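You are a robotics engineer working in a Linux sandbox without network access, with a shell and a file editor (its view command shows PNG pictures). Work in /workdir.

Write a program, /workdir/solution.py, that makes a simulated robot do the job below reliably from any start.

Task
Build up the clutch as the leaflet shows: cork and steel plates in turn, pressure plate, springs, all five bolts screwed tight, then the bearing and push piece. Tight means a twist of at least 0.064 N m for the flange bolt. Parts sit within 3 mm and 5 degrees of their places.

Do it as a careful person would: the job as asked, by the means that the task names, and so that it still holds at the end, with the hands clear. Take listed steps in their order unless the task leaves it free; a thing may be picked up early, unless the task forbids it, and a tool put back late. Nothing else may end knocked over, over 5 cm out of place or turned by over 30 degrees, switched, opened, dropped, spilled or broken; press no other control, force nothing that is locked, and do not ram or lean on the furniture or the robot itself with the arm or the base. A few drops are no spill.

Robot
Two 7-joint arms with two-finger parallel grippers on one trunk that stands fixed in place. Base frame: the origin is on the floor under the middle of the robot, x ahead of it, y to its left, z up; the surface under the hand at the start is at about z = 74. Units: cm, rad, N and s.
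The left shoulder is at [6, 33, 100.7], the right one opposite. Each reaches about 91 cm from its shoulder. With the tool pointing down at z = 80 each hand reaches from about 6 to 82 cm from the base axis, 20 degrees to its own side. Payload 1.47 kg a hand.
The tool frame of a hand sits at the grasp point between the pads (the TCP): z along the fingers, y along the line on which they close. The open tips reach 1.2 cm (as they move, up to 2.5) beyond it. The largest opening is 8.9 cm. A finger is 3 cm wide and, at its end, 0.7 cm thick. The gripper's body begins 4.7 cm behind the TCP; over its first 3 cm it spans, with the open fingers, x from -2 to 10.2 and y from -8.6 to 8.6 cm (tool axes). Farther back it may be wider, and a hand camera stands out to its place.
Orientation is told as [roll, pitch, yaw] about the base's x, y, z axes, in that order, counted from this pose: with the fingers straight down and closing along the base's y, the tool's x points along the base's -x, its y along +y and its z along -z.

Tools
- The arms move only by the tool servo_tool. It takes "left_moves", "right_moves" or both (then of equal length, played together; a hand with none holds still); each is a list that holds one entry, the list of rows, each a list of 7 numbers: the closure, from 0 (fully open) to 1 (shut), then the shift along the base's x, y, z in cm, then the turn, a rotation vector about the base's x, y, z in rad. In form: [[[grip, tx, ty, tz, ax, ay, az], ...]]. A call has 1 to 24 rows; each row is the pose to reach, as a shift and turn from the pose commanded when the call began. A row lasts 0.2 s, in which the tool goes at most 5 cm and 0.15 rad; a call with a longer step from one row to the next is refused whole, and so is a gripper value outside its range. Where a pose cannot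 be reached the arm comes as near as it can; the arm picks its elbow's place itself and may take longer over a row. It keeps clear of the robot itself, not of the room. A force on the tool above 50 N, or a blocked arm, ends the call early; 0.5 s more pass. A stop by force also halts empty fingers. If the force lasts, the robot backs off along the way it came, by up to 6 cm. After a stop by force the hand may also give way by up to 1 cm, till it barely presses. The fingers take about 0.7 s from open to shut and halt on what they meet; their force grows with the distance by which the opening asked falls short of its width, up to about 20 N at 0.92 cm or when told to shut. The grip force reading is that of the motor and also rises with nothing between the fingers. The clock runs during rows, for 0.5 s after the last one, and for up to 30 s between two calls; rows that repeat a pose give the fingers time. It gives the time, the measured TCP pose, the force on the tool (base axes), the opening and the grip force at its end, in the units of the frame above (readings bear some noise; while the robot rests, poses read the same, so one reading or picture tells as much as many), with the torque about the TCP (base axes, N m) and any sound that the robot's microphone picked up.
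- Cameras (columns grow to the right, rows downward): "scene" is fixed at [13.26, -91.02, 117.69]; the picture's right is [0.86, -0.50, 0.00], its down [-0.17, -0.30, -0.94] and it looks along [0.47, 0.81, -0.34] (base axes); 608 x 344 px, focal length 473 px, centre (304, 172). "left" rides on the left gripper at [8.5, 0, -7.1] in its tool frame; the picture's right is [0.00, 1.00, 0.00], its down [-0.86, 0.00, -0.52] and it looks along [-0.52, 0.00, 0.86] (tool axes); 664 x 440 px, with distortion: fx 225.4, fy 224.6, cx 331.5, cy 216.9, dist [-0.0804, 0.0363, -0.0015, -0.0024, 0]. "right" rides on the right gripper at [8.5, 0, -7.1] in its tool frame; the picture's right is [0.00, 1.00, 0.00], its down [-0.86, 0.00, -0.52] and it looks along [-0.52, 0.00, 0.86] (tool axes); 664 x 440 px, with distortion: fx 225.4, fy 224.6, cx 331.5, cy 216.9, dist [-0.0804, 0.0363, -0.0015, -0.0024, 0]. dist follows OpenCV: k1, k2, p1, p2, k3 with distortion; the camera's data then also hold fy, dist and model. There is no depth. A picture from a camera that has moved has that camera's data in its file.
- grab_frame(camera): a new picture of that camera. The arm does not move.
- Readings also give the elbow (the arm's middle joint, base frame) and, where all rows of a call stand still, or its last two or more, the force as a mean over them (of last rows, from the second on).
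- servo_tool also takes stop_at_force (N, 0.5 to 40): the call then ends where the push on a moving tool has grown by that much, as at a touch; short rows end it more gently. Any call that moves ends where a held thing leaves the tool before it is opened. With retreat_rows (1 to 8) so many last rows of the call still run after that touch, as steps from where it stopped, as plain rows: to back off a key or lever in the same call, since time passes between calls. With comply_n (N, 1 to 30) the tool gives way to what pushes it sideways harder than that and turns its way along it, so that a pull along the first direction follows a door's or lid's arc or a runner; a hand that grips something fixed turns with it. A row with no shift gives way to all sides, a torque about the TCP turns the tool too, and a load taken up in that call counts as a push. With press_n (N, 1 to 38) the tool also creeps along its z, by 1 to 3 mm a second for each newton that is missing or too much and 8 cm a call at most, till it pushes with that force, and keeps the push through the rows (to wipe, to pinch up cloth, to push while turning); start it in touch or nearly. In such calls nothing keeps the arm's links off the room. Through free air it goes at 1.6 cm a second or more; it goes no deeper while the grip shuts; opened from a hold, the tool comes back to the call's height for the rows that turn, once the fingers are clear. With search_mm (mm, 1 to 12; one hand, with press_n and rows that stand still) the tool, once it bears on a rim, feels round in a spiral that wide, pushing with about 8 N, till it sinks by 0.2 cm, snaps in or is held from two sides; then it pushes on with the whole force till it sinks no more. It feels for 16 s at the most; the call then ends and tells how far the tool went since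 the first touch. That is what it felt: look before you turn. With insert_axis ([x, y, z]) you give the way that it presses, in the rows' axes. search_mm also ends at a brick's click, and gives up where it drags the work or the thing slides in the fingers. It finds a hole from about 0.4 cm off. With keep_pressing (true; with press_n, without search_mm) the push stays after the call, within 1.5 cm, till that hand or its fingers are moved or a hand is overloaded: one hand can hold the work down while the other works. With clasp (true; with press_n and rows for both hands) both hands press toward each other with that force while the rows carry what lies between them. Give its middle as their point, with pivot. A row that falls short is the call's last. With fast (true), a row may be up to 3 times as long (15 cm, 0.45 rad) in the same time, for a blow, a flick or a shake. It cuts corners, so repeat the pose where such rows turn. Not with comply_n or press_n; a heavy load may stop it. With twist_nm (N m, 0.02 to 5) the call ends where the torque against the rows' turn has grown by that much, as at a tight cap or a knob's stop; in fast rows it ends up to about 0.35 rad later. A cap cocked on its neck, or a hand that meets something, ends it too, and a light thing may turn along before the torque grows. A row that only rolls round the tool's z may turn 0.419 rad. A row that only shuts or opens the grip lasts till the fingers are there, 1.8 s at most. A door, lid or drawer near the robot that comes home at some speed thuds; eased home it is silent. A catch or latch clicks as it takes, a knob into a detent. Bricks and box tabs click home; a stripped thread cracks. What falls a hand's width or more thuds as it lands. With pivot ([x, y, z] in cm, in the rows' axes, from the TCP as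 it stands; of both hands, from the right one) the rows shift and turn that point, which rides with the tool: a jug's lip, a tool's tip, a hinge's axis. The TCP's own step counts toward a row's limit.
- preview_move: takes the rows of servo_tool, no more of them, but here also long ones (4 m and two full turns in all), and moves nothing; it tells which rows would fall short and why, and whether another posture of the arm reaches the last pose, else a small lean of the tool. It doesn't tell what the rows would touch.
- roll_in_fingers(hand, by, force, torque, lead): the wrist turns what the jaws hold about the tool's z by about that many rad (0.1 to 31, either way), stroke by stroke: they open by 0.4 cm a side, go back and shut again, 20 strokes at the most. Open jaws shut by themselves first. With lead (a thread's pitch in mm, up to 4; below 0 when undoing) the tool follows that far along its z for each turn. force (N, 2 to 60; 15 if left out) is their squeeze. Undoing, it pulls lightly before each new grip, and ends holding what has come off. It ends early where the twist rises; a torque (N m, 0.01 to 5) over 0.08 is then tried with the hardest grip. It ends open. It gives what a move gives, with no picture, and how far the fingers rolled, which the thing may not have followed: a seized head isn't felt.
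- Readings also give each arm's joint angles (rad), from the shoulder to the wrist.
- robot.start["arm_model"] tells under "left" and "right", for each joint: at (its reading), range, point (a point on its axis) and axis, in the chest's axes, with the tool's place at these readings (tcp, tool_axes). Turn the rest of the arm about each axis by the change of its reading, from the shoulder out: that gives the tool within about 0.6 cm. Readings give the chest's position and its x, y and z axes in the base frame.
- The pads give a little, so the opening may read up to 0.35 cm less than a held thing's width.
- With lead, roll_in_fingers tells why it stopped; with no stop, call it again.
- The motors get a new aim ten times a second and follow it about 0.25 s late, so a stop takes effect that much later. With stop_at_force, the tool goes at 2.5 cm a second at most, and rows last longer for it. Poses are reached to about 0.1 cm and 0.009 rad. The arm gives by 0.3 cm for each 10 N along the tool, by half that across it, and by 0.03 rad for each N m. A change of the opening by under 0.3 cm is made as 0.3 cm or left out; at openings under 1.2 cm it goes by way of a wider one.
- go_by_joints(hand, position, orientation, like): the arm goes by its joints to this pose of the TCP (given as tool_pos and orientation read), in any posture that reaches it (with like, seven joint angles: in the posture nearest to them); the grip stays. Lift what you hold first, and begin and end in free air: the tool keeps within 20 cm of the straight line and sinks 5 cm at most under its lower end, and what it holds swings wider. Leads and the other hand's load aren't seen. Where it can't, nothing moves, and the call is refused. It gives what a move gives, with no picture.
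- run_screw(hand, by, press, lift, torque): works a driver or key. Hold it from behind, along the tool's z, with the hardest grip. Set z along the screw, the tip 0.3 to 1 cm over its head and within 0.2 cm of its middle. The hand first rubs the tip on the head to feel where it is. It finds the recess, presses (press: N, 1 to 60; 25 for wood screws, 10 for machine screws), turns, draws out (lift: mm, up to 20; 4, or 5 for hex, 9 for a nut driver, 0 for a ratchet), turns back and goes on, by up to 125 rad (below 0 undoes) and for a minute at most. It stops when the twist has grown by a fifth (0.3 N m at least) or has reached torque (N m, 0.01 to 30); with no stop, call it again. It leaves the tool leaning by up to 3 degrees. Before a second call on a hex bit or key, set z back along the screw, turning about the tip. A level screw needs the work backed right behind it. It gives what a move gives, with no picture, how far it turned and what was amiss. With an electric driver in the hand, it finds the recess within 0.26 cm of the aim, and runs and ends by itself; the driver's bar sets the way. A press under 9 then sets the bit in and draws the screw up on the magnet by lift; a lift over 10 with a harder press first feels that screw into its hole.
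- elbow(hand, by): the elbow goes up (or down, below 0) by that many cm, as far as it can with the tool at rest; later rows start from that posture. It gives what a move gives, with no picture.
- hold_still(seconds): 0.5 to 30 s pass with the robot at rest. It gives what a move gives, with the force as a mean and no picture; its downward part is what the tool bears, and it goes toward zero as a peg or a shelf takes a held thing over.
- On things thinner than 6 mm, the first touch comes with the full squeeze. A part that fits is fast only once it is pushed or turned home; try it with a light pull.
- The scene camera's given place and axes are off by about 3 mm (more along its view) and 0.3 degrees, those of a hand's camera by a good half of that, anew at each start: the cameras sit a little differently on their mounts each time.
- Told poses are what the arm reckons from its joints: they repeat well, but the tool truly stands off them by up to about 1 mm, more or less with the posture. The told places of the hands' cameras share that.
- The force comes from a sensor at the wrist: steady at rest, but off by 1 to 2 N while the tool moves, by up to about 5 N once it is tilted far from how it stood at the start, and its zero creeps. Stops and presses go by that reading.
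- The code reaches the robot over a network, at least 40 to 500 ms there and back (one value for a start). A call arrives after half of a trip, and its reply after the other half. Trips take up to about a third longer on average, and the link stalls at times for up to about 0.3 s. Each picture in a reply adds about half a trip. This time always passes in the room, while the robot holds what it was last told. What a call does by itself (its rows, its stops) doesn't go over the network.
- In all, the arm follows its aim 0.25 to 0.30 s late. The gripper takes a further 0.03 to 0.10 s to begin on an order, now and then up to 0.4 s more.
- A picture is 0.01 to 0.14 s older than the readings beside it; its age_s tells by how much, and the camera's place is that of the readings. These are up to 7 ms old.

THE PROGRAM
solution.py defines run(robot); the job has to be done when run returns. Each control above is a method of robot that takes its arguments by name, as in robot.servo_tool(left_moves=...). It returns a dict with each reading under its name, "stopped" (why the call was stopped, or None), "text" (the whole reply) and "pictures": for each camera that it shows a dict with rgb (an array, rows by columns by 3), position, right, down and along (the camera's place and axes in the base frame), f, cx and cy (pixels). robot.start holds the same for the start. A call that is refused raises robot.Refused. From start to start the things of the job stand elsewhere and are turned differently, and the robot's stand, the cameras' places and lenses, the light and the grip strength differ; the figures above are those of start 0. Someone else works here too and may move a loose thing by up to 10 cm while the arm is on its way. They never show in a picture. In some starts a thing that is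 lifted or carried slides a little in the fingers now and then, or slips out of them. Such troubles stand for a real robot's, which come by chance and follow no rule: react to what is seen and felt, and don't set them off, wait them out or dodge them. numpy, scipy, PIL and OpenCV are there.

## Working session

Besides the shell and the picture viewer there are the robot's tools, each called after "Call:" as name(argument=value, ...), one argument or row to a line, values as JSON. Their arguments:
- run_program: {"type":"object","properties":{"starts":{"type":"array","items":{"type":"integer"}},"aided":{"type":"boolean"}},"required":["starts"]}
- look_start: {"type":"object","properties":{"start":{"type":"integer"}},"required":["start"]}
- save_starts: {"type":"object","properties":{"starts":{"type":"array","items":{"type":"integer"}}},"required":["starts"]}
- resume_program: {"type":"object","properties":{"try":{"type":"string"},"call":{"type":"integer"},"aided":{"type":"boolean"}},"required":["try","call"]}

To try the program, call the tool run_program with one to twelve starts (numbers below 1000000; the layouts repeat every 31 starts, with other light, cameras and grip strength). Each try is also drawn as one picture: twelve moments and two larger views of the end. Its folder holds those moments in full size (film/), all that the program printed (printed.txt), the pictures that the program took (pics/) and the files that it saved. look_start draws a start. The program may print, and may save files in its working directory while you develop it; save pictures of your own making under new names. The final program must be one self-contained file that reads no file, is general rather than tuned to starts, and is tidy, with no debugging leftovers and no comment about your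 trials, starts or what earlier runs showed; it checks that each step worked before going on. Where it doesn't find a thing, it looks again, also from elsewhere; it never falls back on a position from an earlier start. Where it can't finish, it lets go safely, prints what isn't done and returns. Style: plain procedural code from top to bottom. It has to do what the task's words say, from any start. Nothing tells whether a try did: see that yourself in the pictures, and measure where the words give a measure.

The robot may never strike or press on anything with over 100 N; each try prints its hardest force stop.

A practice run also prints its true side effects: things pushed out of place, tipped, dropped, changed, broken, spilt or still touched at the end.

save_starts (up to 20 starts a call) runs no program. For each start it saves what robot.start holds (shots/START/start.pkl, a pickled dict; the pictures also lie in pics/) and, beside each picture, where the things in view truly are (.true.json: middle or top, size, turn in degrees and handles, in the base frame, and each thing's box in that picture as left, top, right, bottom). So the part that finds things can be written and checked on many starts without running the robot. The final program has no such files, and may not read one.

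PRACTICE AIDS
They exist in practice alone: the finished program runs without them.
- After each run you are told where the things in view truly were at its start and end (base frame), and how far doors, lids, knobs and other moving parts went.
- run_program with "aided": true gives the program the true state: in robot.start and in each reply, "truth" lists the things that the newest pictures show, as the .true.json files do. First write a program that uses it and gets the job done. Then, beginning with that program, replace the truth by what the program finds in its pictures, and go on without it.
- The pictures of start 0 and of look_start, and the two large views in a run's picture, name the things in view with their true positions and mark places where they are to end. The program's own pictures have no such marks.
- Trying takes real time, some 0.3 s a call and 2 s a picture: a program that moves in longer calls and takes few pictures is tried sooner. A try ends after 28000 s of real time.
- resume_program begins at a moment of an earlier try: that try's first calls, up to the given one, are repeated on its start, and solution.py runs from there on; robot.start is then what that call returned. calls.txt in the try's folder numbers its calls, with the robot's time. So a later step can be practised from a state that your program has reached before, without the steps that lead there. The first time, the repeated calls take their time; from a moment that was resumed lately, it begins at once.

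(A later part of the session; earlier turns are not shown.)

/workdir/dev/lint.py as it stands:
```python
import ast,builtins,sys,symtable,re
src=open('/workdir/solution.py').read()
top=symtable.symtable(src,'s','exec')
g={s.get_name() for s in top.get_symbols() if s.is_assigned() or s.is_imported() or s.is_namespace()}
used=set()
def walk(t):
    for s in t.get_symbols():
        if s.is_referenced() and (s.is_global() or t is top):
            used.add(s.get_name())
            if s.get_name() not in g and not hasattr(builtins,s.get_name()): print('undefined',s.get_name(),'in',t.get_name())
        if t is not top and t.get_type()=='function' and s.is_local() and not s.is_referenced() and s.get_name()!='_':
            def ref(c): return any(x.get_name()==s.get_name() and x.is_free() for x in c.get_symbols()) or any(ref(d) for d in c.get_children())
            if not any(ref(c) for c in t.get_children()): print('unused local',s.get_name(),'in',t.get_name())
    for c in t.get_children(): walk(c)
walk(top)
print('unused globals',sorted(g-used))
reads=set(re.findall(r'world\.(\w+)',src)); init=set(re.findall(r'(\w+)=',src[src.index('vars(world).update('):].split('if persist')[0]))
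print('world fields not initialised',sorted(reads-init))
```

Call:
run_program(
  starts=[0,3,4,6,7,10,14,16,17,21,23,24],
  aided=true,
)

```text
start 0: the program ran to its end; ended at 2128 s after 813 calls; force stops 0; side effects: none; picture: runs/021_start0/film.png
truly, at the start (base frame, cm): cork friction plate middle [50.9, 22.6, 75.5], turned -91.0 degrees; steel clutch plate middle [50.8, -20.7, 75.5], turned -78.0 degrees; cork friction plate middle [51.1, 38.6, 75.5], turned -65.0 degrees; steel clutch plate middle [51.1, -36.7, 75.5], turned -56.0 degrees; cork friction plate middle [66.9, 22.4, 75.5], turned -39.0 degrees; steel clutch plate middle [74.4, -37.2, 75.5], turned -37.0 degrees; cork friction plate middle [67.1, 38.4, 75.5], turned -13.0 degrees; pressure plate middle [71.5, -19.0, 75.6], turned -73.0 degrees; clutch spring middle [69.4, 17.7, 77.3], turned 104.0 degrees; clutch spring middle [52.5, -22.0, 76.1], turned -119.0 degrees; clutch spring middle [56.6, 19.3, 75.6], turned -111.0 degrees; clutch spring middle [45.1, 16.0, 74.7], turned -158.0 degrees; clutch spring middle [50.1, -21.8, 75.2], turned 91.0 degrees; release bearing middle [44.4, 30.4, 74.5], turned 103.0 degrees; push piece middle [65.7, -7.5, 75.2], turned -9.0 degrees; flange bolt middle [49.9, 9.5, 74.9], turned 118.0 degrees
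truly, at the end (base frame, cm): cork friction plate middle [56.5, 0.0, 79.5], turned -135.0 degrees; cork friction plate middle [56.5, 0.0, 79.1], turned -90.0 degrees; cork friction plate middle [56.5, -0.1, 78.1], turned -135.0 degrees; pressure plate middle [56.6, -0.1, 80.7], turned -18.0 degrees; clutch spring middle [59.4, 0.0, 80.9], turned -168.0 degrees; clutch spring middle [54.2, 1.7, 80.9], turned -127.0 degrees; clutch spring middle [57.4, 2.7, 80.9], turned -73.0 degrees; clutch spring middle [54.2, -1.7, 80.9], turned -52.0 degrees; release bearing middle [56.6, 0.0, 82.3], turned 69.0 degrees; push piece middle [56.6, 0.0, 82.8], turned 54.0 degrees; flange bolt middle [54.2, -1.7, 82.7], turned 172.0 degrees; flange bolt middle [57.4, 2.7, 82.7], turned -130.0 degrees; flange bolt middle [59.3, 0.0, 82.7], turned -6.0 degrees; flange bolt middle [57.4, -2.7, 82.7], turned 70.0 degrees; flange bolt middle [54.2, 1.7, 82.7], turned -131.0 degrees; ribbed board middle [51.0, 30.6, 74.7], turned -91.0 degrees
Setback: the bolt has moved
Setback: the bolt is not where it was
The clutch is built up.

start 3: the program ran to its end; ended at 1882 s after 777 calls; force stops 0; side effects: none; picture: runs/021_start3/film.png
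truly, at the start (base frame, cm): cork friction plate middle [48.7, 9.9, 75.5], turned -97.0 degrees; steel clutch plate middle [55.5, -29.4, 75.5], turned -83.0 degrees; cork friction plate middle [50.7, 25.8, 75.5], turned -71.0 degrees; steel clutch plate middle [54.4, -45.3, 75.5], turned -61.0 degrees; cork friction plate middle [71.6, 9.0, 75.5], turned -39.0 degrees; steel clutch plate middle [72.0, -45.1, 75.5], turned -31.0 degrees; cork friction plate middle [71.5, 25.0, 75.5], turned -12.0 degrees; pressure plate middle [71.5, -29.0, 75.6], turned -73.0 degrees; clutch spring middle [40.8, 8.1, 75.6], turned 160.0 degrees; clutch spring middle [63.7, 8.8, 74.9], turned -96.0 degrees; clutch spring middle [46.6, -19.3, 75.6], turned 135.0 degrees; clutch spring middle [72.5, 9.4, 75.7], turned 112.0 degrees; clutch spring middle [81.8, 14.3, 75.6], turned 62.0 degrees; release bearing middle [62.0, 21.1, 74.5], turned 173.0 degrees; push piece middle [77.0, -14.0, 75.4], turned -90.0 degrees; flange bolt middle [69.0, -2.0, 75.5], turned -90.0 degrees
truly, at the end (base frame, cm): cork friction plate middle [56.5, -10.0, 79.1], turned -90.0 degrees; cork friction plate middle [56.5, -10.0, 78.1], turned -90.0 degrees; cork friction plate middle [56.5, -10.0, 79.5], turned 0.0 degrees; pressure plate middle [56.5, -10.0, 80.7], turned -19.0 degrees; clutch spring middle [54.2, -11.7, 80.9], turned 136.0 degrees; clutch spring middle [54.2, -8.3, 80.9], turned -120.0 degrees; clutch spring middle [59.3, -10.0, 80.9], turned 133.0 degrees; clutch spring middle [57.4, -12.7, 80.9], turned -168.0 degrees; release bearing middle [56.5, -10.0, 82.3], turned 159.0 degrees; push piece middle [56.5, -10.0, 82.8], turned -56.0 degrees; flange bolt middle [54.2,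 -11.7, 82.7], turned 94.0 degrees; flange bolt middle [54.2, -8.3, 82.7], turned 118.0 degrees; flange bolt middle [57.4, -7.3, 82.7], turned 132.0 degrees; flange bolt middle [59.3, -10.0, 82.7], turned 115.0 degrees; flange bolt middle [57.4, -12.7, 82.7], turned -145.0 degrees; ribbed board middle [55.0, -37.3, 74.7], turned -94.0 degrees
Setback: -0.0011261261261261701 is not a number from 0 to 1
Setback: -0.0011261261261261701 is not a number from 0 to 1
Setback: -0.0011261261261261701 is not a number from 0 to 1
Setback: -0.0011261261261261701 is not a number from 0 to 1
Setback: the bolt is not where it was
The clutch is built up.

start 4: the program ran to its end; ended at 2343 s after 1024 calls; force stops 0; side effects: none; picture: runs/021_start4/film.png
truly, at the start (base frame, cm): cork friction plate middle [47.7, 21.1, 75.5], turned -86.0 degrees; steel clutch plate middle [50.9, -19.8, 75.5], turned -99.0 degrees; cork friction plate middle [46.5, 37.0, 75.5], turned -60.0 degrees; steel clutch plate middle [45.5, -34.8, 75.5], turned -77.0 degrees; cork friction plate middle [71.5, 19.0, 75.5], turned -38.0 degrees; steel clutch plate middle [76.3, -34.7, 75.5], turned -20.0 degrees; cork friction plate middle [71.5, 35.0, 75.5], turned -12.0 degrees; pressure plate middle [67.5, -20.1, 75.6], turned -90.0 degrees; clutch spring middle [80.1, 28.5, 75.6], turned -20.0 degrees; clutch spring middle [65.9, -4.2, 75.6], turned 180.0 degrees; clutch spring middle [58.9, -7.8, 76.4], turned -175.0 degrees; clutch spring middle [78.0, -8.2, 77.0], turned 123.0 degrees; clutch spring middle [50.9, -36.8, 77.2], turned 116.0 degrees; release bearing middle [52.2, -8.2, 75.3], turned 168.0 degrees; push piece middle [77.0, -4.0, 75.4], turned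 -90.0 degrees; flange bolt middle [42.7, 3.7, 74.9], turned 63.0 degrees
truly, at the end (base frame, cm): cork friction plate middle [56.5, 0.0, 78.6], turned -180.0 degrees; cork friction plate middle [56.5, 0.0, 79.1], turned 180.0 degrees; cork friction plate middle [56.5, 0.0, 78.1], turned -90.0 degrees; cork friction plate middle [56.5, 0.0, 79.5], turned 0.0 degrees; pressure plate middle [56.4, 0.1, 80.7], turned -90.0 degrees; clutch spring middle [57.4, -2.7, 80.9], turned 155.0 degrees; clutch spring middle [54.1, 1.7, 80.9], turned 120.0 degrees; clutch spring middle [57.3, 2.7, 80.9], turned -58.0 degrees; clutch spring middle [54.2, -1.7, 80.9], turned 134.0 degrees; clutch spring middle [59.3, 0.0, 80.9], turned 72.0 degrees; release bearing middle [56.4, 0.1, 82.3], turned -148.0 degrees; push piece middle [56.4, 0.0, 82.8], turned -130.0 degrees; flange bolt middle [54.2, 1.7, 82.7], turned -130.0 degrees; flange bolt middle [57.4, 2.7, 82.7], turned 115.0 degrees; flange bolt middle [59.3, 0.0, 82.7], turned 131.0 degrees; flange bolt middle [54.2, -1.7, 82.7], turned -128.0 degrees
Setback: -0.0011261261261261701 is not a number from 0 to 1
Setback: -0.0011261261261261701 is not a number from 0 to 1
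Setback: the grip on the cork failed
Setback: -0.0011261261261261701 is not a number from 0 to 1
Setback: -0.0011261261261261701 is not a number from 0 to 1
Setback: -0.0011261261261261701 is not a number from 0 to 1
Setback: -0.0011261261261261701 is not a number from 0 to 1
Setback: the spring slipped out
Setback: the bolt is not where it was
Setback: the bearing has moved
Setback: the bearing is not where it was
Setback: the bearing is not where it was
Setback: the bearing is not where it was
The clutch is built up.

start 6: the program ran to its end; ended at 2152 s after 872 calls; force stops 0; side effects: none; picture: runs/021_start6/film.png
truly, at the start (base frame, cm): cork friction plate middle [52.6, 22.3, 75.5], turned -82.0 degrees; steel clutch plate middle [52.5, -20.6, 75.5], turned -82.0 degrees; cork friction plate middle [51.2, 38.5, 75.5], turned -59.0 degrees; steel clutch plate middle [51.7, -36.6, 75.5], turned -60.0 degrees; cork friction plate middle [71.5, 19.0, 75.5], turned -38.0 degrees; steel clutch plate middle [71.5, -35.0, 75.5], turned -35.0 degrees; cork friction plate middle [71.5, 35.0, 75.5], turned -12.0 degrees; pressure plate middle [71.5, -19.0, 75.6], turned -73.0 degrees; clutch spring middle [45.9, -10.0, 75.6], turned -93.0 degrees; clutch spring middle [65.9, 26.6, 75.6], turned 175.0 degrees; clutch spring middle [59.5, 7.7, 76.4], turned 58.0 degrees; clutch spring middle [57.1, -26.3, 75.6], turned 45.0 degrees; clutch spring middle [54.4, -20.4, 75.9], turned -151.0 degrees; release bearing middle [49.4, 29.3, 75.9], turned -136.0 degrees; push piece middle [77.0, -4.0, 75.4], turned -90.0 degrees; flange bolt middle [69.0, 8.0, 75.5], turned -90.0 degrees
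truly, at the end (base frame, cm): cork friction plate middle [56.5, 0.0, 79.5], turned -90.0 degrees; cork friction plate middle [56.5, 0.0, 79.1], turned -45.0 degrees; cork friction plate middle [56.5, 0.0, 78.6], turned 45.0 degrees; pressure plate middle [56.5, 0.0, 80.7], turned -19.0 degrees; clutch spring middle [57.4, 2.7, 80.9], turned -82.0 degrees; clutch spring middle [54.2, -1.7, 80.9], turned 140.0 degrees; clutch spring middle [59.4, 0.0, 80.9], turned -7.0 degrees; clutch spring middle [54.2, 1.7, 80.9], turned 77.0 degrees; clutch spring middle [57.4, -2.8, 80.9], turned -103.0 degrees; release bearing middle [49.4, 29.3, 75.9], turned -136.0 degrees; push piece middle [77.0, -4.0, 75.4], turned -90.0 degrees; flange bolt middle [54.2, 1.7, 82.7], turned 111.0 degrees; flange bolt middle [57.4, 2.7, 82.7], turned 70.0 degrees; flange bolt middle [59.3, 0.0, 82.7], turned 153.0 degrees; flange bolt middle [54.2, -1.7, 82.7], turned 12.0 degrees; ribbed board middle [51.9, 30.5, 74.7], turned -85.0 degrees
Setback: -0.0011261261261261701 is not a number from 0 to 1
Setback: -0.0011261261261261701 is not a number from 0 to 1
Setback: -0.0011261261261261701 is not a number from 0 to 1
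Setback: -0.0011261261261261701 is not a number from 0 to 1
Setback: -0.0011261261261261701 is not a number from 0 to 1
Setback: the bolt is not where it was
Setback: the bolt is not where it was
Setback: there is no room to grip the bolt
Setback: the bolt is not where it was
Setback: there is no room to grip the bolt
Setback: there is no room to grip the bolt
Setback: the bolt is not where it was
Setback: there is no room to grip the bolt
Setback: the bolt is not where it was
Setback: the bolt has moved
Setback: there is no room to grip the bolt
Setback: the bolt is not where it was
Setback: there is no room to grip the bolt
Not done: bolt, bearing, push piece

start 7: the program ran to its end; ended at 2507 s after 1124 calls; force stops 0; side effects: none; picture: runs/021_start7/film.png
truly, at the start (base frame, cm): cork friction plate middle [48.9, 21.6, 75.5], turned -92.0 degrees; steel clutch plate middle [47.4, -20.4, 75.5], turned -79.0 degrees; cork friction plate middle [49.5, 37.6, 75.5], turned -66.0 degrees; steel clutch plate middle [47.3, -36.4, 75.5], turned -57.0 degrees; cork friction plate middle [71.5, 19.0, 75.5], turned -38.0 degrees; steel clutch plate middle [66.0, -36.1, 75.5], turned -31.0 degrees; cork friction plate middle [71.5, 35.0, 75.5], turned -12.0 degrees; pressure plate middle [71.5, -19.0, 75.6], turned -73.0 degrees; clutch spring middle [79.2, 24.8, 75.6], turned 110.0 degrees; clutch spring middle [65.3, 27.8, 74.7], turned -96.0 degrees; clutch spring middle [50.7, 12.9, 74.7], turned 177.0 degrees; clutch spring middle [42.6, -26.8, 75.6], turned 162.0 degrees; clutch spring middle [47.4, -21.9, 75.2], turned 89.0 degrees; release bearing middle [77.0, -6.2, 75.9], turned 114.0 degrees; push piece middle [59.2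, -9.3, 75.2], turned -172.0 degrees; flange bolt middle [69.0, 8.0, 75.5], turned -90.0 degrees
truly, at the end (base frame, cm): cork friction plate middle [56.5, 0.0, 78.6], turned -135.0 degrees; cork friction plate middle [56.5, 0.0, 79.5], turned -45.0 degrees; cork friction plate middle [56.6, 0.0, 78.1], turned -90.0 degrees; cork friction plate middle [56.5, 0.0, 79.1], turned 46.0 degrees; pressure plate middle [56.5, -0.1, 80.7], turned -18.0 degrees; clutch spring middle [57.4, 2.7, 80.9], turned 39.0 degrees; clutch spring middle [54.2, 1.6, 80.9], turned -93.0 degrees; clutch spring middle [54.2, -1.7, 80.9], turned 100.0 degrees; clutch spring middle [59.3, -0.1, 80.9], turned 176.0 degrees; clutch spring middle [57.3, -2.8, 80.9], turned 54.0 degrees; release bearing middle [56.5, -0.1, 82.3], turned 126.0 degrees; push piece middle [56.5, -0.1, 82.8], turned -133.0 degrees; flange bolt middle [57.4, 2.7, 82.7], turned 126.0 degrees; flange bolt middle [54.2, -1.7, 82.7], turned 171.0 degrees; flange bolt middle [59.3, 0.0, 82.7], turned 114.0 degrees; flange bolt middle [54.2, 1.7, 82.7], turned -130.0 degrees
Setback: the spring is not where it was
Setback: the bolt does not go in
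Setback: the bolt is not where it was
Setback: the bolt is not where it was
Setback: the bolt is not where it was
Setback: the bolt is not where it was
Setback: the push piece has moved
Setback: the push piece is not where it was
The clutch is built up.

start 10: the program ran to its end; ended at 1872 s after 762 calls; force stops 0; side effects: none; picture: runs/021_start10/film.png
truly, at the start (base frame, cm): cork friction plate middle [52.1, 20.6, 75.5], turned -68.0 degrees; steel clutch plate middle [51.3, -19.6, 75.5], turned -70.0 degrees; cork friction plate middle [46.1, 35.5, 75.5], turned -42.0 degrees; steel clutch plate middle [53.9, -35.4, 75.5], turned -48.0 degrees; cork friction plate middle [71.5, 19.0, 75.5], turned -38.0 degrees; steel clutch plate middle [79.8, -36.0, 75.5], turned -41.0 degrees; cork friction plate middle [71.5, 35.0, 75.5], turned -12.0 degrees; pressure plate middle [71.5, -19.0, 75.6], turned -73.0 degrees; clutch spring middle [44.2, 20.0, 75.6], turned 36.0 degrees; clutch spring middle [54.7, 28.4, 75.6], turned -34.0 degrees; clutch spring middle [77.4, 24.6, 75.6], turned 53.0 degrees; clutch spring middle [59.2, 9.7, 75.6], turned 120.0 degrees; clutch spring middle [82.9, -32.4, 77.2], turned -134.0 degrees; release bearing middle [71.8, 31.6, 75.5], turned -103.0 degrees; push piece middle [77.0, -4.0, 75.4], turned -90.0 degrees; flange bolt middle [69.0, 8.0, 75.5], turned -90.0 degrees
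truly, at the end (base frame, cm): cork friction plate middle [56.5, 0.0, 79.1], turned 0.0 degrees; cork friction plate middle [56.5, 0.0, 78.6], turned -90.0 degrees; cork friction plate middle [56.5, 0.0, 78.1], turned -90.0 degrees; cork friction plate middle [56.6, 0.0, 79.5], turned -135.0 degrees; pressure plate middle [56.5, 0.0, 80.7], turned -90.0 degrees; clutch spring middle [54.2, 1.7, 80.9], turned 7.0 degrees; clutch spring middle [57.4, -2.7, 80.9], turned -59.0 degrees; clutch spring middle [54.2, -1.7, 80.9], turned 44.0 degrees; clutch spring middle [59.4, 0.0, 80.9], turned 130.0 degrees; clutch spring middle [57.4, 2.7, 80.9], turned -125.0 degrees; release bearing middle [56.4, 0.0, 82.3], turned -150.0 degrees; push piece middle [56.4, 0.0, 82.8], turned -90.0 degrees; flange bolt middle [54.2, 1.7, 82.7], turned 110.0 degrees; flange bolt middle [57.4, 2.7, 82.7], turned 115.0 degrees; flange bolt middle [59.3, 0.0, 82.7], turned 95.0 degrees; flange bolt middle [54.2, -1.7, 82.7], turned -9.0 degrees
Setback: the plate slipped out
Setback: the bolt is not where it was
Setback: the push piece is not where it was
The clutch is built up.

start 14: the program ran to its end; ended at 1293 s after 674 calls; force stops 0; side effects: none; picture: runs/021_start14/film.png
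truly, at the start (base frame, cm): cork friction plate middle [55.0, 10.6, 75.5], turned -83.0 degrees; steel clutch plate middle [48.3, -30.6, 75.5], turned -81.0 degrees; cork friction plate middle [53.1, 26.4, 75.5], turned -57.0 degrees; steel clutch plate middle [47.6, -46.6, 75.5], turned -59.0 degrees; cork friction plate middle [71.5, 9.0, 75.5], turned -38.0 degrees; steel clutch plate middle [75.1, -45.3, 75.5], turned -35.0 degrees; cork friction plate middle [71.5, 25.0, 75.5], turned -12.0 degrees; pressure plate middle [64.2, -29.8, 75.6], turned -86.0 degrees; clutch spring middle [47.8, 1.4, 75.6], turned 76.0 degrees; clutch spring middle [70.0, 7.8, 76.1], turned -115.0 degrees; clutch spring middle [65.8, 4.1, 75.0], turned -78.0 degrees; clutch spring middle [76.3, 2.7, 74.7], turned 5.0 degrees; clutch spring middle [75.0, -6.6, 77.0], turned 105.0 degrees; release bearing middle [81.4, 17.1, 74.5], turned 10.0 degrees; push piece middle [77.0, -14.0, 75.4], turned -90.0 degrees; flange bolt middle [69.0, -2.0, 75.5], turned -90.0 degrees
truly, at the end (base frame, cm): pressure plate middle [56.5, -10.0, 80.7], turned -90.0 degrees; clutch spring middle [76.3, 2.7, 74.7], turned 5.0 degrees; release bearing middle [81.4, 17.1, 74.5], turned 10.0 degrees; push piece middle [77.0, -14.0, 75.4], turned -90.0 degrees; flange bolt middle [42.2, 1.2, 74.9], turned -108.0 degrees; flange bolt middle [69.0, -6.0, 75.5], turned -90.0 degrees; flange bolt middle [86.5, -36.9, 74.9], turned -86.0 degrees; flange bolt middle [69.0, -18.0, 75.5], turned -90.0 degrees; ribbed board middle [48.2, -38.6, 74.7], turned -92.0 degrees; ribbed board middle [54.0, 18.5, 74.7], turned -83.0 degrees
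Setback: the grip on the steel failed
Setback: the bearing is not where it was
Setback: the bearing is not where it was
Setback: there is no room to grip the spring
Setback: there is no room to grip the spring
Setback: there is no room to grip the spring
Setback: there is no room to grip the spring
Setback: there is no room to grip the spring
Setback: there is no room to grip the spring
Setback: there is no room to grip the spring
Setback: the bearing is not where it was
Setback: the push piece is not where it was
Setback: there is no room to grip the spring
Not done: spring, bolt, bolt, bolt, bolt, bolt, bearing, push piece

start 16: the program ran to its end; ended at 1862 s after 729 calls; force stops 0; side effects: none; picture: runs/021_start16/film.png
truly, at the start (base frame, cm): cork friction plate middle [50.5, 10.9, 75.5], turned -105.0 degrees; steel clutch plate middle [53.6, -35.1, 75.5], turned -95.0 degrees; cork friction plate middle [54.6, 26.4, 75.5], turned -79.0 degrees; steel clutch plate middle [49.1, -50.5, 75.5], turned -73.0 degrees; cork friction plate middle [66.0, 6.8, 75.5], turned -53.0 degrees; steel clutch plate middle [70.8, -53.0, 75.5], turned -35.0 degrees; cork friction plate middle [70.1, 22.3, 75.5], turned -27.0 degrees; pressure plate middle [72.7, -33.9, 75.6], turned -74.0 degrees; clutch spring middle [47.5, 18.5, 75.6], turned 60.0 degrees; clutch spring middle [61.2, 23.8, 75.6], turned 142.0 degrees; clutch spring middle [54.1, -34.5, 75.2], turned -107.0 degrees; clutch spring middle [72.8, 14.7, 75.6], turned 179.0 degrees; clutch spring middle [69.9, -17.7, 76.4], turned -78.0 degrees; release bearing middle [41.4, 10.8, 74.5], turned 63.0 degrees; push piece middle [57.0, -6.0, 75.2], turned -66.0 degrees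; flange bolt middle [74.0, -7.0, 75.5], turned -90.0 degrees
truly, at the end (base frame, cm): cork friction plate middle [61.4, -15.0, 78.6], turned 180.0 degrees; cork friction plate middle [61.5, -15.0, 79.5], turned -45.0 degrees; cork friction plate middle [61.5, -15.0, 78.1], turned 45.0 degrees; cork friction plate middle [61.5, -15.0, 79.1], turned 180.0 degrees; pressure plate middle [61.5, -15.0, 80.7], turned -90.0 degrees; clutch spring middle [62.4, -12.4, 80.9], turned 10.0 degrees; clutch spring middle [59.2, -13.4, 80.9], turned 113.0 degrees; clutch spring middle [62.3, -17.7, 80.9], turned 90.0 degrees; clutch spring middle [59.2, -16.7, 80.9], turned -102.0 degrees; clutch spring middle [64.3, -15.1, 80.9], turned -82.0 degrees; release bearing middle [61.5, -15.1, 82.3], turned 14.0 degrees; push piece middle [61.5, -15.0, 82.8], turned -85.0 degrees; flange bolt middle [64.3, -15.0, 82.7], turned 119.0 degrees; flange bolt middle [62.4, -17.7, 82.7], turned 130.0 degrees; flange bolt middle [59.2, -13.3, 82.7], turned 115.0 degrees; flange bolt middle [62.4, -12.3, 82.7], turned 116.0 degrees
Setback: the bearing is not where it was
The clutch is built up.

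start 17: the program ran to its end; ended at 2466 s after 1043 calls; force stops 0; side effects: release bearing on the floor; picture: runs/021_start17/film.png
truly, at the start (base frame, cm): cork friction plate middle [47.6, 9.0, 75.5], turned -75.0 degrees; steel clutch plate middle [46.1, -30.0, 75.5], turned -52.0 degrees; cork friction plate middle [43.5, 24.5, 75.5], turned -49.0 degrees; steel clutch plate middle [53.3, -44.4, 75.5], turned -30.0 degrees; cork friction plate middle [69.9, 10.5, 75.5], turned -39.0 degrees; steel clutch plate middle [75.2, -46.6, 75.5], turned -45.0 degrees; cork friction plate middle [70.2, 26.5, 75.5], turned -13.0 degrees; pressure plate middle [71.5, -29.0, 75.6], turned -73.0 degrees; clutch spring middle [59.0, 1.1, 74.7], turned 3.0 degrees; clutch spring middle [78.2, -16.4, 77.0], turned -73.0 degrees; clutch spring middle [48.2, 18.0, 77.0], turned 89.0 degrees; clutch spring middle [79.9, -45.8, 77.2], turned 48.0 degrees; clutch spring middle [48.2, 7.4, 75.2], turned -76.0 degrees; release bearing middle [45.0, 3.7, 76.2], turned -129.0 degrees; push piece middle [60.6, -19.3, 75.2], turned -51.0 degrees; flange bolt middle [69.0, -2.0, 75.5], turned -90.0 degrees
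truly, at the end (base frame, cm): cork friction plate middle [56.5, -10.0, 79.1], turned -135.0 degrees; cork friction plate middle [56.5, -10.0, 78.1], turned -45.0 degrees; cork friction plate middle [56.5, -10.0, 79.5], turned 90.0 degrees; cork friction plate middle [56.5, -9.9, 78.6], turned 0.0 degrees; pressure plate middle [56.6, -10.0, 80.7], turned -18.0 degrees; clutch spring middle [54.2, -11.7, 80.9], turned 55.0 degrees; clutch spring middle [57.4, -7.2, 80.9], turned 122.0 degrees; clutch spring middle [54.2, -8.3, 80.9], turned 49.0 degrees; clutch spring middle [59.4, -10.0, 80.9], turned -83.0 degrees; clutch spring middle [57.4, -12.7, 80.9], turned -107.0 degrees; push piece middle [60.6, -19.3, 75.2], turned -51.0 degrees; flange bolt middle [59.3, -10.0, 82.7], turned -49.0 degrees; flange bolt middle [54.2, -11.7, 82.7], turned -126.0 degrees; flange bolt middle [57.4, -12.7, 82.7], turned 92.0 degrees; flange bolt middle [54.2, -8.3, 82.7], turned 114.0 degrees; flange bolt middle [57.4, -7.3, 82.7], turned -8.0 degrees
Setback: the cork slipped out
Setback: the bearing is not where it was
Setback: the bolt is not where it was
Setback: the bearing is not where it was
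Setback: the bearing is not where it was
Setback: no bearing is to be seen
Setback: the bearing is not where it was
Setback: the bearing is not where it was
Setback: the bearing is not where it was
Setback: the bearing is not where it was
Setback: no bearing is to be seen
Setback: the bearing is not where it was
Setback: the bearing is not where it was
Setback: there is no room to grip the bearing
Setback: the bearing is not where it was
Not done: bearing, push piece

start 21: the program ran to its end; ended at 2719 s after 1074 calls; force stops 0; side effects: none; picture: runs/021_start21/film.png
truly, at the start (base frame, cm): cork friction plate middle [45.4, 3.6, 75.5], turned -66.0 degrees; steel clutch plate middle [54.2, -35.9, 75.5], turned -91.0 degrees; cork friction plate middle [39.0, 18.3, 75.5], turned -40.0 degrees; steel clutch plate middle [50.8, -51.5, 75.5], turned -69.0 degrees; cork friction plate middle [65.0, 11.2, 75.5], turned -28.0 degrees; steel clutch plate middle [73.4, -52.7, 75.5], turned -36.0 degrees; cork friction plate middle [62.3, 26.9, 75.5], turned -2.0 degrees; pressure plate middle [71.5, -34.0, 75.6], turned -73.0 degrees; clutch spring middle [68.1, 1.9, 74.7], turned -174.0 degrees; clutch spring middle [46.9, 4.1, 76.1], turned -111.0 degrees; clutch spring middle [54.4, -36.3, 76.1], turned -39.0 degrees; clutch spring middle [55.8, 14.2, 74.7], turned 82.0 degrees; clutch spring middle [46.2, -36.2, 74.7], turned 83.0 degrees; release bearing middle [44.4, -0.4, 76.1], turned 79.0 degrees; push piece middle [46.8, -12.4, 75.2], turned 48.0 degrees; flange bolt middle [69.0, -7.0, 75.5], turned -90.0 degrees
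truly, at the end (base frame, cm): cork friction plate middle [56.5, -15.0, 79.1], turned 0.0 degrees; cork friction plate middle [56.5, -15.0, 78.1], turned 135.0 degrees; cork friction plate middle [56.5, -15.0, 79.5], turned -90.0 degrees; cork friction plate middle [56.5, -15.0, 78.6], turned 0.0 degrees; pressure plate middle [56.6, -15.0, 80.7], turned -18.0 degrees; clutch spring middle [57.4, -12.3, 80.9], turned 54.0 degrees; clutch spring middle [35.7, -4.3, 75.6], turned -73.0 degrees; clutch spring middle [54.2, -16.7, 80.9], turned 84.0 degrees; clutch spring middle [57.4, -17.8, 80.9], turned 45.0 degrees; clutch spring middle [54.2, -13.4, 80.9], turned 100.0 degrees; release bearing middle [56.5, -15.1, 82.3], turned 66.0 degrees; push piece middle [56.6, -15.1, 82.8], turned 31.0 degrees; flange bolt middle [59.3, -15.0, 82.7], turned 97.0 degrees; flange bolt middle [54.2, -16.7, 82.7], turned 113.0 degrees; flange bolt middle [57.4, -12.3, 82.7], turned -125.0 degrees; flange bolt middle [57.4, -17.7, 82.7], turned 93.0 degrees
Setback: -0.0011261261261261701 is not a number from 0 to 1
Setback: -0.0011261261261261701 is not a number from 0 to 1
Setback: -0.0011261261261261701 is not a number from 0 to 1
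Setback: -0.0011261261261261701 is not a number from 0 to 1
Setback: the grip on the bearing failed
Setback: the grip on the bearing failed
Setback: the bearing is not where it was
Setback: -0.0011261261261261701 is not a number from 0 to 1
Setback: -0.0011261261261261701 is not a number from 0 to 1
Setback: -0.0011261261261261701 is not a number from 0 to 1
Setback: the plate has moved
Setback: the bolt is not in its seat
Setback: the bearing is not where it was
Setback: the grip on the bearing failed
Setback: the push piece is not where it was
The clutch is built up.

start 23: the program ran to its end; ended at 2282 s after 1034 calls; force stops 0; side effects: none; picture: runs/021_start23/film.png
truly, at the start (base frame, cm): cork friction plate middle [50.2, 7.3, 75.5], turned -87.0 degrees; steel clutch plate middle [48.9, -35.5, 75.5], turned -73.0 degrees; cork friction plate middle [49.3, 23.3, 75.5], turned -61.0 degrees; steel clutch plate middle [50.7, -51.4, 75.5], turned -51.0 degrees; cork friction plate middle [71.5, 4.5, 75.5], turned -36.0 degrees; steel clutch plate middle [77.1, -49.8, 75.5], turned -8.0 degrees; cork friction plate middle [71.0, 20.5, 75.5], turned -10.0 degrees; pressure plate middle [71.5, -34.0, 75.6], turned -73.0 degrees; clutch spring middle [76.0, -22.1, 77.0], turned -11.0 degrees; clutch spring middle [71.4, -4.0, 75.5], turned 54.0 degrees; clutch spring middle [53.8, -29.2, 74.7], turned 91.0 degrees; clutch spring middle [52.1, -38.3, 77.1], turned -78.0 degrees; clutch spring middle [76.4, -8.6, 77.0], turned 100.0 degrees; release bearing middle [69.6, 15.9, 76.2], turned 167.0 degrees; push piece middle [41.0, -14.1, 75.2], turned 17.0 degrees; flange bolt middle [69.0, -7.0, 75.5], turned -90.0 degrees
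truly, at the end (base frame, cm): cork friction plate middle [56.5, -15.0, 78.1], turned -180.0 degrees; cork friction plate middle [56.5, -15.0, 79.1], turned -45.0 degrees; cork friction plate middle [56.5, -15.0, 78.6], turned -90.0 degrees; cork friction plate middle [56.5, -15.0, 79.5], turned 0.0 degrees; pressure plate middle [56.5, -15.0, 80.7], turned -19.0 degrees; clutch spring middle [54.2, -13.3, 80.9], turned 51.0 degrees; clutch spring middle [54.2, -16.7, 80.9], turned 136.0 degrees; clutch spring middle [57.4, -17.7, 80.9], turned 83.0 degrees; clutch spring middle [59.3, -15.0, 80.9], turned -65.0 degrees; clutch spring middle [57.4, -12.3, 80.9], turned 15.0 degrees; release bearing middle [56.6, -15.0, 82.3], turned -150.0 degrees; push piece middle [56.6, -15.0, 82.8], turned -20.0 degrees; flange bolt middle [59.3, -15.0, 82.7], turned 114.0 degrees; flange bolt middle [54.2, -13.3, 82.7], turned 135.0 degrees; flange bolt middle [57.4, -12.3, 82.7], turned 134.0 degrees; flange bolt middle [57.4, -17.7, 82.7], turned 111.0 degrees
Setback: the bolt is not where it was
Setback: the grip on the bolt failed
Setback: the bolt slipped out
Setback: the bolt is not where it was
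Setback: the bolt is not where it was
Setback: the bearing is not where it was
The clutch is built up.

start 24: the program ran to its end; ended at 2002 s after 813 calls; force stops 0; side effects: none; picture: runs/021_start24/film.png
truly, at the start (base frame, cm): cork friction plate middle [50.3, 14.7, 75.5], turned -94.0 degrees; steel clutch plate middle [51.1, -24.6, 75.5], turned -88.0 degrees; cork friction plate middle [51.5, 30.6, 75.5], turned -68.0 degrees; steel clutch plate middle [48.7, -40.4, 75.5], turned -66.0 degrees; cork friction plate middle [71.5, 14.0, 75.5], turned -38.0 degrees; steel clutch plate middle [68.7, -41.8, 75.5], turned -37.0 degrees; cork friction plate middle [71.5, 30.0, 75.5], turned -12.0 degrees; pressure plate middle [71.5, -24.0, 75.6], turned -73.0 degrees; clutch spring middle [71.3, 32.4, 75.2], turned 91.0 degrees; clutch spring middle [44.4, 23.3, 75.6], turned 104.0 degrees; clutch spring middle [70.6, 14.3, 75.2], turned -151.0 degrees; clutch spring middle [55.6, -32.6, 75.6], turned 164.0 degrees; clutch spring middle [51.2, 15.7, 76.1], turned 157.0 degrees; release bearing middle [60.1, 9.4, 74.5], turned 94.0 degrees; push piece middle [77.0, -9.0, 75.4], turned -90.0 degrees; flange bolt middle [69.0, 3.0, 75.5], turned -90.0 degrees
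truly, at the end (base frame, cm): cork friction plate middle [56.5, -5.0, 78.6], turned -180.0 degrees; cork friction plate middle [56.5, -5.0, 79.5], turned -45.0 degrees; cork friction plate middle [56.5, -5.0, 78.1], turned -90.0 degrees; cork friction plate middle [56.6, -5.0, 79.1], turned 45.0 degrees; pressure plate middle [56.6, -5.0, 80.7], turned -19.0 degrees; clutch spring middle [57.4, -7.7, 80.9], turned 134.0 degrees; clutch spring middle [57.4, -2.3, 80.9], turned 93.0 degrees; clutch spring middle [54.2, -6.6, 80.9], turned 150.0 degrees; clutch spring middle [59.3, -5.0, 80.9], turned -136.0 degrees; clutch spring middle [54.2, -3.3, 80.9], turned -174.0 degrees; release bearing middle [56.6, -5.1, 82.3], turned 67.0 degrees; push piece middle [56.6, -5.1, 82.8], turned -19.0 degrees; flange bolt middle [57.4, -2.3, 82.7], turned -51.0 degrees; flange bolt middle [59.3, -5.0, 82.7], turned 94.0 degrees; flange bolt middle [54.2, -3.3, 82.7], turned 131.0 degrees; flange bolt middle [54.2, -6.7, 82.7], turned 77.0 degrees
Setback: the bolt has moved
Setback: the grip on the bolt failed
Setback: the bolt is not where it was
The clutch is built up.
```

```bash
cd /workdir
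for s in 0 3 4 6 7 10 14 16 17 21 23 24; do echo -n "$s: "; grep -hE "blue" runs/021_start$s/log.txt | awk '{printf "%s ",$3}'; echo -n " | "; grep -hE "brown" runs/021_start$s/log.txt | awk '{printf "%s ",$3}'; echo -n "| rim "; grep -h " rim " runs/021_start$s/log.txt | grep fit | sed -E 's/.*fit ([0-9.]+).*/\1/' | tr '\n' ' '; grep -c CRASH runs/021_start$s/log.txt; done; grep -E "STEP|SETBACK|SURVEY|TRY|top|blue|thread|set down" runs/021_start21/log.txt | sed -n '/STEP 7/,/STEP 15/p' | cut -c1-200
```

```text
0: 0.80539215 0.8116013 0.77794117 0.80016345 0.7478758  | 0.44 0.0 0.54 0.0 0.5 0.0 0.54 | rim 0.62 0.48 0.54 0.46 0.52 0.52 0.62 0
3: 0.78562087 0.7127451 0.7535948 0.68496734 0.77320266  | 0.54 0.0 0.67 0.0 0.6 0.0 0.67 | rim 0.53 0.46 0.44 0.40 0.57 0.45 0.52 0
4: 0.79722226 0.8186275 0.7877451 0.8101307 0.72973853  | 0.54 0.0 0.58 0.0 0.6 0.0 0.58 | rim 0.54 0.44 0.50 0.48 0.84 0.85 0.53 0.55 0.50 0
6: 0.7635621 0.72075164 0.76781046 0.7754902 0.87009805  | 0.56 0.0 0.69 0.0 0.62 0.0 0.65 | rim 0.50 0.48 0.48 0.48 0.49 0.51 0.55 0
7: 0.75490195 0.7599673 0.8181372 0.69509804 0.7954248  | 0.44 0.0 0.65 0.0 0.77 0.0 0.5 | rim 0.44 0.51 0.45 0.48 0.55 0.49 0.43 0
10: 0.8165032 0.7393791 0.78888893 0.75392157 0.86045754  | 0.62 0.0 0.65 0.0 0.67 0.0 0.6 | rim 0.53 0.57 0.53 0.49 0.56 0.43 0.57 0
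14: 0.8320262 0.7153595 0.8316993 0.82222223  | 0.58 0.0 0.65 0.0 0.67 0.0 0.58 | rim 0.49 0.47 0.50 0.52 0.50 0.47 0.44 0
16: 0.8382353 0.8071895 0.7490196 0.8251634 0.78137255  | 0.52 0.0 0.73 0.0 0.67 0.0 0.81 | rim 0.59 0.51 0.50 0.50 0.56 0.49 0.48 0
17: 0.79264706 0.7031046 0.67777777 0.75784314 0.80571896  | 0.6 0.0 0.79 0.0 0.83 0.0 0.5 | rim 0.53 0.50 0.52 0.51 0.55 0.54 0.46 0
21: 0.007843138 0.7235294 0.70849675 0.7346405 0.8143791  | 0.54 0.0 0.77 0.0 0.69 0.0 0.73 | rim 0.44 0.52 0.53 0.44 0.49 0.44 0.50 0
23: 0.8333333 0.78954244 0.76666665 0.731536 0.7637255  | 0.62 0.0 0.83 0.0 0.83 0.0 0.58 | rim 0.50 0.45 0.50 0.48 0.55 0.59 0.49 0
24: 0.7158497 0.7259804 0.7094771 0.69575167 0.7119281  | 0.54 0.0 0.73 0.0 0.58 0.0 0.56 | rim 0.53 0.44 0.48 0.43 0.47 0.56 0.49 0
696 == STEP 7 plate
696 TRY plate [71.45, -34.08, 75.59] 0
696 SETBACK -0.0011261261261261701 is not a number from 0 to 1
723 SURVEY pic 116 pla[71, -34] spr[46, -36] spr[56, 14] spr[68, 2] spr[54, -36] bol[69, -7] bol[85, -41] bol[58, -2] bol[45, -18] bol[63, -25] bea[46, 0] pus[92, 7] bea[46, 0] MISSING ['spring']
723 TRY plate [71.45, -34.08, 75.57] 1
731 SETBACK the plate has moved
758 SURVEY pic 124 pla[65, -38] spr[54, -36] spr[46, -36] spr[56, 14] spr[36, -4] spr[68, 2] bol[45, -18] bol[58, -2] bol[63, -25] bol[85, -41] bol[69, -7] pus[47, -12] bea[46, 0] MISSING []
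758 TRY plate [65.48, -38.34, 75.61] 0
804    stopped: stopped in row 21 (right hand): the force on the tool changed by as much as was asked; the commanded
804   top plate [0.02, -0.02, -0.09]
806 == STEP 8 spring
832 SURVEY pic 133 spr[56, 14] spr[46, -36] spr[54, -36] spr[68, 2] bol[69, -7] bol[85, -41] bol[58, -2] bol[45, -18] bol[63, -25] pus[47, -13] bea[46, 0] bea[86, -36] bea[80, 3] pus[81, -33] MISSING 
848    stopped: stopped in row 12 (right hand): the force on the tool changed by as much as was asked; the commanded
848   top spring [0.03, -0.01, -0.09]
850   blue 0.007843138
850 == STEP 9 spring
850 TRY spring [68.05, 1.91, 74.7] 0
915   thread [0.32, 0.03] depth 2.15 of 2.67
918    stopped: stopped in row 5 (left hand): it sank and bears again, or is held from two sides; the commanded pose
918   thread [0.28, 0.01] depth 2.86 of 2.67
927    stopped: stopped in row 12 (left hand): the force on the tool changed by as much as was asked; the commanded 
927   top spring [-0.04, -0.02, -0.06]
929   blue 0.7235294
929 == STEP 10 spring
929 TRY spring [46.13, -36.23, 74.81] 0
991   thread [0.19, -0.01] depth 2.45 of 2.86
994    stopped: stopped in row 5 (left hand): it sank and bears again, or is held from two sides; the commanded pose
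994   thread [0.16, -0.01] depth 3.01 of 2.86
1002    stopped: stopped in row 12 (left hand): the force on the tool changed by as much as was asked; the commanded 
1002   top spring [-0.01, 0.0, -0.08]
1003   blue 0.70849675
1003 == STEP 11 spring
1003 TRY spring [54.33, -36.41, 76.1] 1
1046   thread [0.16, -0.06] depth 1.75 of 2.19
1049    stopped: stopped in row 5 (right hand): it sank and bears again, or is held from two sides; the commanded pos
1049   thread [0.16, -0.04] depth 2.5 of 2.19
1059    stopped: stopped in row 12 (right hand): the force on the tool changed by as much as was asked; the commanded
1059   top spring [0.0, -0.04, -0.1]
1060   blue 0.7346405
1060 == STEP 12 spring
1060 TRY spring [55.7, 14.12, 74.69] 0
1123   thread [0.02, -0.03] depth 2.19 of 2.37
1123   thread [0.02, -0.03] depth 2.19 of 2.37
1131    stopped: stopped in row 12 (right hand): the force on the tool changed by as much as was asked; the commanded
1131   top spring [-0.01, 0.01, -0.12]
1132   blue 0.8143791
1132 == STEP 13 bolt
1132 TRY bolt [68.94, -7.02, 75.5] 0
1172    stopped: stopped in row 7 (right hand): the force on the tool changed by as much as was asked; the commanded 
1180    stopped: stopped in row 8 (right hand): the force on the tool changed by as much as was asked; the commanded 
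1187    stopped: stopped in row 10 (right hand): the force on the tool changed by as much as was asked; the commanded
1187   top bolt [0.05, 0.01, 0.52]
1335    stopped: the twist at the wrist rose to the torque asked for
1343    stopped: stopped in row 12 (right hand): the force on the tool changed by as much as was asked; the commanded
1343   top bolt [-0.03, 0.05, -0.07]
1344 == STEP 14 bolt
1344 TRY bolt [62.92, -24.78, 74.82] 0
1371    stopped: stopped in row 6 (right hand): the force on the tool changed by as much as was asked; the commanded 
1386    stopped: stopped in row 7 (right hand): the force on the tool changed by as much as was asked; the commanded 
1402   top bolt [0.03, 0.0, -0.63]
1403 SETBACK the bolt is not in its seat
1429 SURVEY pic 178 spr[36, -4] bol[45, -18] bol[58, -2] bol[85, -41] bol[67, -7] pus[47, -12] bea[46, 0] bea[95, 7] bea[39, 12] MISSING []
1429 TRY bolt [66.54, -6.66, 75.21] 0
1483    stopped: stopped in row 9 (right hand): the force on the tool changed by as much as was asked; the commanded 
1486  set down bolt [35.97, 2.04, 75.18] [0.8, -0.03, -0.59]
1486 TRY bolt [35.97, 2.04, 75.18] 0
1544    stopped: stopped in row 7 (left hand): the force on the tool changed by as much as was asked; the commanded p
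1552    stopped: stopped in row 8 (left hand): the force on the tool changed by as much as was asked; the commanded p
1566    stopped: stopped in row 9 (left hand): the force on the tool changed by as much as was asked; the commanded p
1566   top bolt [0.01, -0.06, 0.54]
1709    stopped: the twist at the wrist rose to the torque asked for
1717    stopped: stopped in row 12 (left hand): the force on the tool changed by as much as was asked; the commanded 
1717   top bolt [0.04, 0.05, -0.06]
1718 == STEP 15 bolt
```

```bash
cd /workdir; for s in 0 3 4 7 10 16 21 23 24; do echo "--- $s"; grep -E "SETBACK|TRY|not found|hover|seen|last view| shut" runs/021_start$s/log.txt | awk '/TRY/{buf=$0; next} /SETBACK/{ if ($0 !~ /not a number/) print buf " || " last " || " $0; next} {last=$0}' | sed -E 's/, / /g; s/ +/ /g; s/SETBACK//' | cut -c1-260; done
```

```text
--- 0
733 TRY bolt [69.02 -3.96 75.5] 0 || 746 hover bolt [68.99 -3.91 75.5] tilt 0 yaw 0 fit 0.62 pic 89 || 746  the bolt has moved
998 TRY bolt [62.57 -0.79 78.74] 0 || 1004 not found; saw [] pic 102 || 1004  the bolt is not where it was
--- 3
1523 TRY bolt [61.35 -12.92 79.97] 0 || 1531 not found; saw [] pic 130 || 1531  the bolt is not where it was
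--- 4
165 TRY cork [46.51 37.12 75.24] 0 || 178 shut short 0.32 gap 3.04 of 1.8 [0.03 -0.05 0.31] [-0.1 0.2 -0.1] || 180  the grip on the cork failed
781 TRY spring [80.11 28.42 75.6] 0 || 804 shut short 0.0 gap 1.52 of 1.5 [-0.0 -0.01 -0.04] [0.4 0.4 0.2] || 809  the spring slipped out
1575 TRY bolt [48.91 4.78 76.11] 0 || 1584 not found; saw [] pic 159 || 1584  the bolt is not where it was
2106 TRY bearing [52.27 -8.26 75.3] 0 || 2119 hover bearing [52.28 -7.91 75.24] tilt 89 yaw 0 fit 0.55 pic 183 TRUTH [-0.08 -0.29 0.06] yaw 168 tilt 0 || 2119  the bearing has moved
2138 TRY bearing [91.73 21.63 76.9] 0 || 2148 not found; saw [] pic 191 || 2148  the bearing is not where it was
2172 TRY bearing [81.86 20.15 75.51] 0 || 2185 not found; saw [('bolt' [81.8 19.8 75.9] 0.69)] pic 199 || 2185  the bearing is not where it was
2215 TRY bearing [92.37 -22.16 77.94] 0 || 2228 not found; saw [] pic 209 || 2228  the bearing is not where it was
--- 7
424 TRY spring [65.3 27.86 74.76] 0 || 430 not found; saw [('spring' [59.1 26.7 74.7] 0.89)] pic 61 || 430  the spring is not where it was
1122 TRY bolt [66.04 6.5 74.84] 0 || 1141 shut short 0.0 gap 1.36 of 1.2 [0.03 0.03 0.03] [-0.1 -0.2 -0.9] || 1374  the bolt does not go in
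1890 TRY bolt [92.08 21.78 76.78] 0 || 1902 not found; saw [('bearing' [90.5 21.6 77.5] 0.72)] pic 137 || 1902  the bolt is not where it was
1922 TRY bolt [86.02 21.13 76.18] 0 || 1944 not found; saw [] pic 145 || 1944  the bolt is not where it was
1972 TRY bolt [59.22 -9.33 76.09] 0 || 1992 not found; saw [('push piece' [59.3 -9.3 75.2] 0.72)] pic 154 || 1992  the bolt is not where it was
2016 TRY bolt [80.72 18.01 77.52] 0 || 2035 not found; saw [('bearing' [81.7 18.7 76.8] 0.66)] pic 162 || 2035  the bolt is not where it was
2374 TRY push piece [59.26 -9.19 75.19] 1 || 2392 hover push piece [59.23 -9.23 75.2] tilt 0 yaw 0 fit 0.58 pic 187 TRUTH [-0.03 -0.07 0.0] yaw -172 tilt 0 || 2392  the push piece has moved
2414 TRY push piece [59.21 -9.25 75.2] 2 || 2433 not found; saw [('bearing' [59.4 -8.7 75.6] 0.55) ('bearing' [52.6 -6.9 76.4] 0.5) ('push piece' [54.2 -7.2 76.5] 0.64)] pic 196 || 2433  the push piece is not where it was
--- 10
277 TRY plate [71.44 -19.03 75.68] 0 || 291 shut short 0.0 gap 3.12 of 3.1 [0.03 -0.03 0.04] [0.5 -0.2 0.5] || 293  the plate slipped out
1228 TRY bolt [55.98 7.44 75.9] 0 || 1234 not found; saw [] pic 104 || 1234  the bolt is not where it was
1785 TRY push piece [49.25 0.66 77.96] 0 || 1795 not found; saw [] pic 136 || 1795  the push piece is not where it was
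--- 16
1733 TRY bearing [65.98 -9.93 80.5] 0 || 1742 not found; saw [] pic 121 || 1742  the bearing is not where it was
--- 21
320 TRY cork [45.27 3.57 75.48] 0 || 352 shut short 0.0 gap 0.0 of 2.6 [0.05 -0.05 0.05] [0.1 0.0 -0.3] || 355  the grip on the bearing failed
383 TRY cork [45.28 3.61 75.51] 0 || 421 shut short 0.0 gap 0.0 of 2.5 [0.07 0.01 0.02] [0.4 0.4 -0.1] || 424  the grip on the bearing failed
498 TRY cork [45.35 2.95 75.44] 0 || 503 not found; saw [] pic 79 || 503  the bearing is not where it was
723 TRY plate [71.45 -34.08 75.57] 1 || 731 hover plate [70.92 -34.63 75.52] tilt 3 yaw 17 fit 0.19 pic 117 || 731  the plate has moved
1344 TRY bolt [62.92 -24.78 74.82] 0 || 1372 shut short 0.12 gap 1.25 of 1.2 [0.09 0.0 0.21] [0.9 -0.2 2.0] || 1403  the bolt is not in its seat
2497 TRY bearing [57.82 -9.69 80.63] 0 || 2506 not found; saw [] pic 210 || 2506  the bearing is not where it was
2536 TRY bearing [45.91 -0.22 75.0] 3 || 2557 shut short 0.0 gap 0.0 of 2.5 [0.17 0.0 0.28] [0.4 0.6 4.7] || 2560  the grip on the bearing failed
2629 TRY push piece [89.76 6.75 76.54] 0 || 2640 not found; saw [] pic 232 || 2640  the push piece is not where it was
--- 23
1289 TRY bolt [61.51 -16.62 78.69] 0 || 1298 not found; saw [] pic 106 || 1298  the bolt is not where it was
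1323 TRY bolt [46.7 -9.02 75.33] 0 || 1354 shut short 0.61 gap 1.6 of 0.6 [0.01 0.06 0.61] [0.1 0.0 1.4] || 1356  the grip on the bolt failed
1376 TRY bolt [46.8 -22.13 74.97] 0 || 1408 shut short 0.0 gap 0.56 of 0.6 [-0.02 0.03 0.03] [0.7 0.1 0.5] || 1465  the bolt slipped out
1486 TRY bolt [81.97 -36.09 76.7] 0 || 1498 not found; saw [('bearing' [83.5 -37.2 75.6] 0.53)] pic 137 || 1498  the bolt is not where it was
1887 TRY bolt [93.9 5.17 76.17] 0 || 1894 not found; saw [] pic 154 || 1894  the bolt is not where it was
2146 TRY bearing [45.25 -3.43 75.45] 0 || 2151 not found; saw [('bearing' [45.4 -3.7 74.5] 0.8) ('bearing' [49.6 -7.9 74.5] 0.76)] pic 168 || 2151  the bearing is not where it was
--- 24
1072 TRY bolt [69.08 -8.97 75.5] 0 || 1088 hover bolt [69.09 -8.96 75.5] tilt 0 yaw 0 fit 0.69 pic 98 || 1088  the bolt has moved
1114 TRY bolt [65.71 0.17 75.01] 0 || 1140 shut short 0.48 gap 3.08 of 1.9 [0.04 -0.01 0.48] [0.6 0.0 0.6] || 1143  the grip on the bolt failed
1614 TRY bolt [65.69 0.18 74.98] 1 || 1623 not found; saw [] pic 127 || 1623  the bolt is not where it was
```

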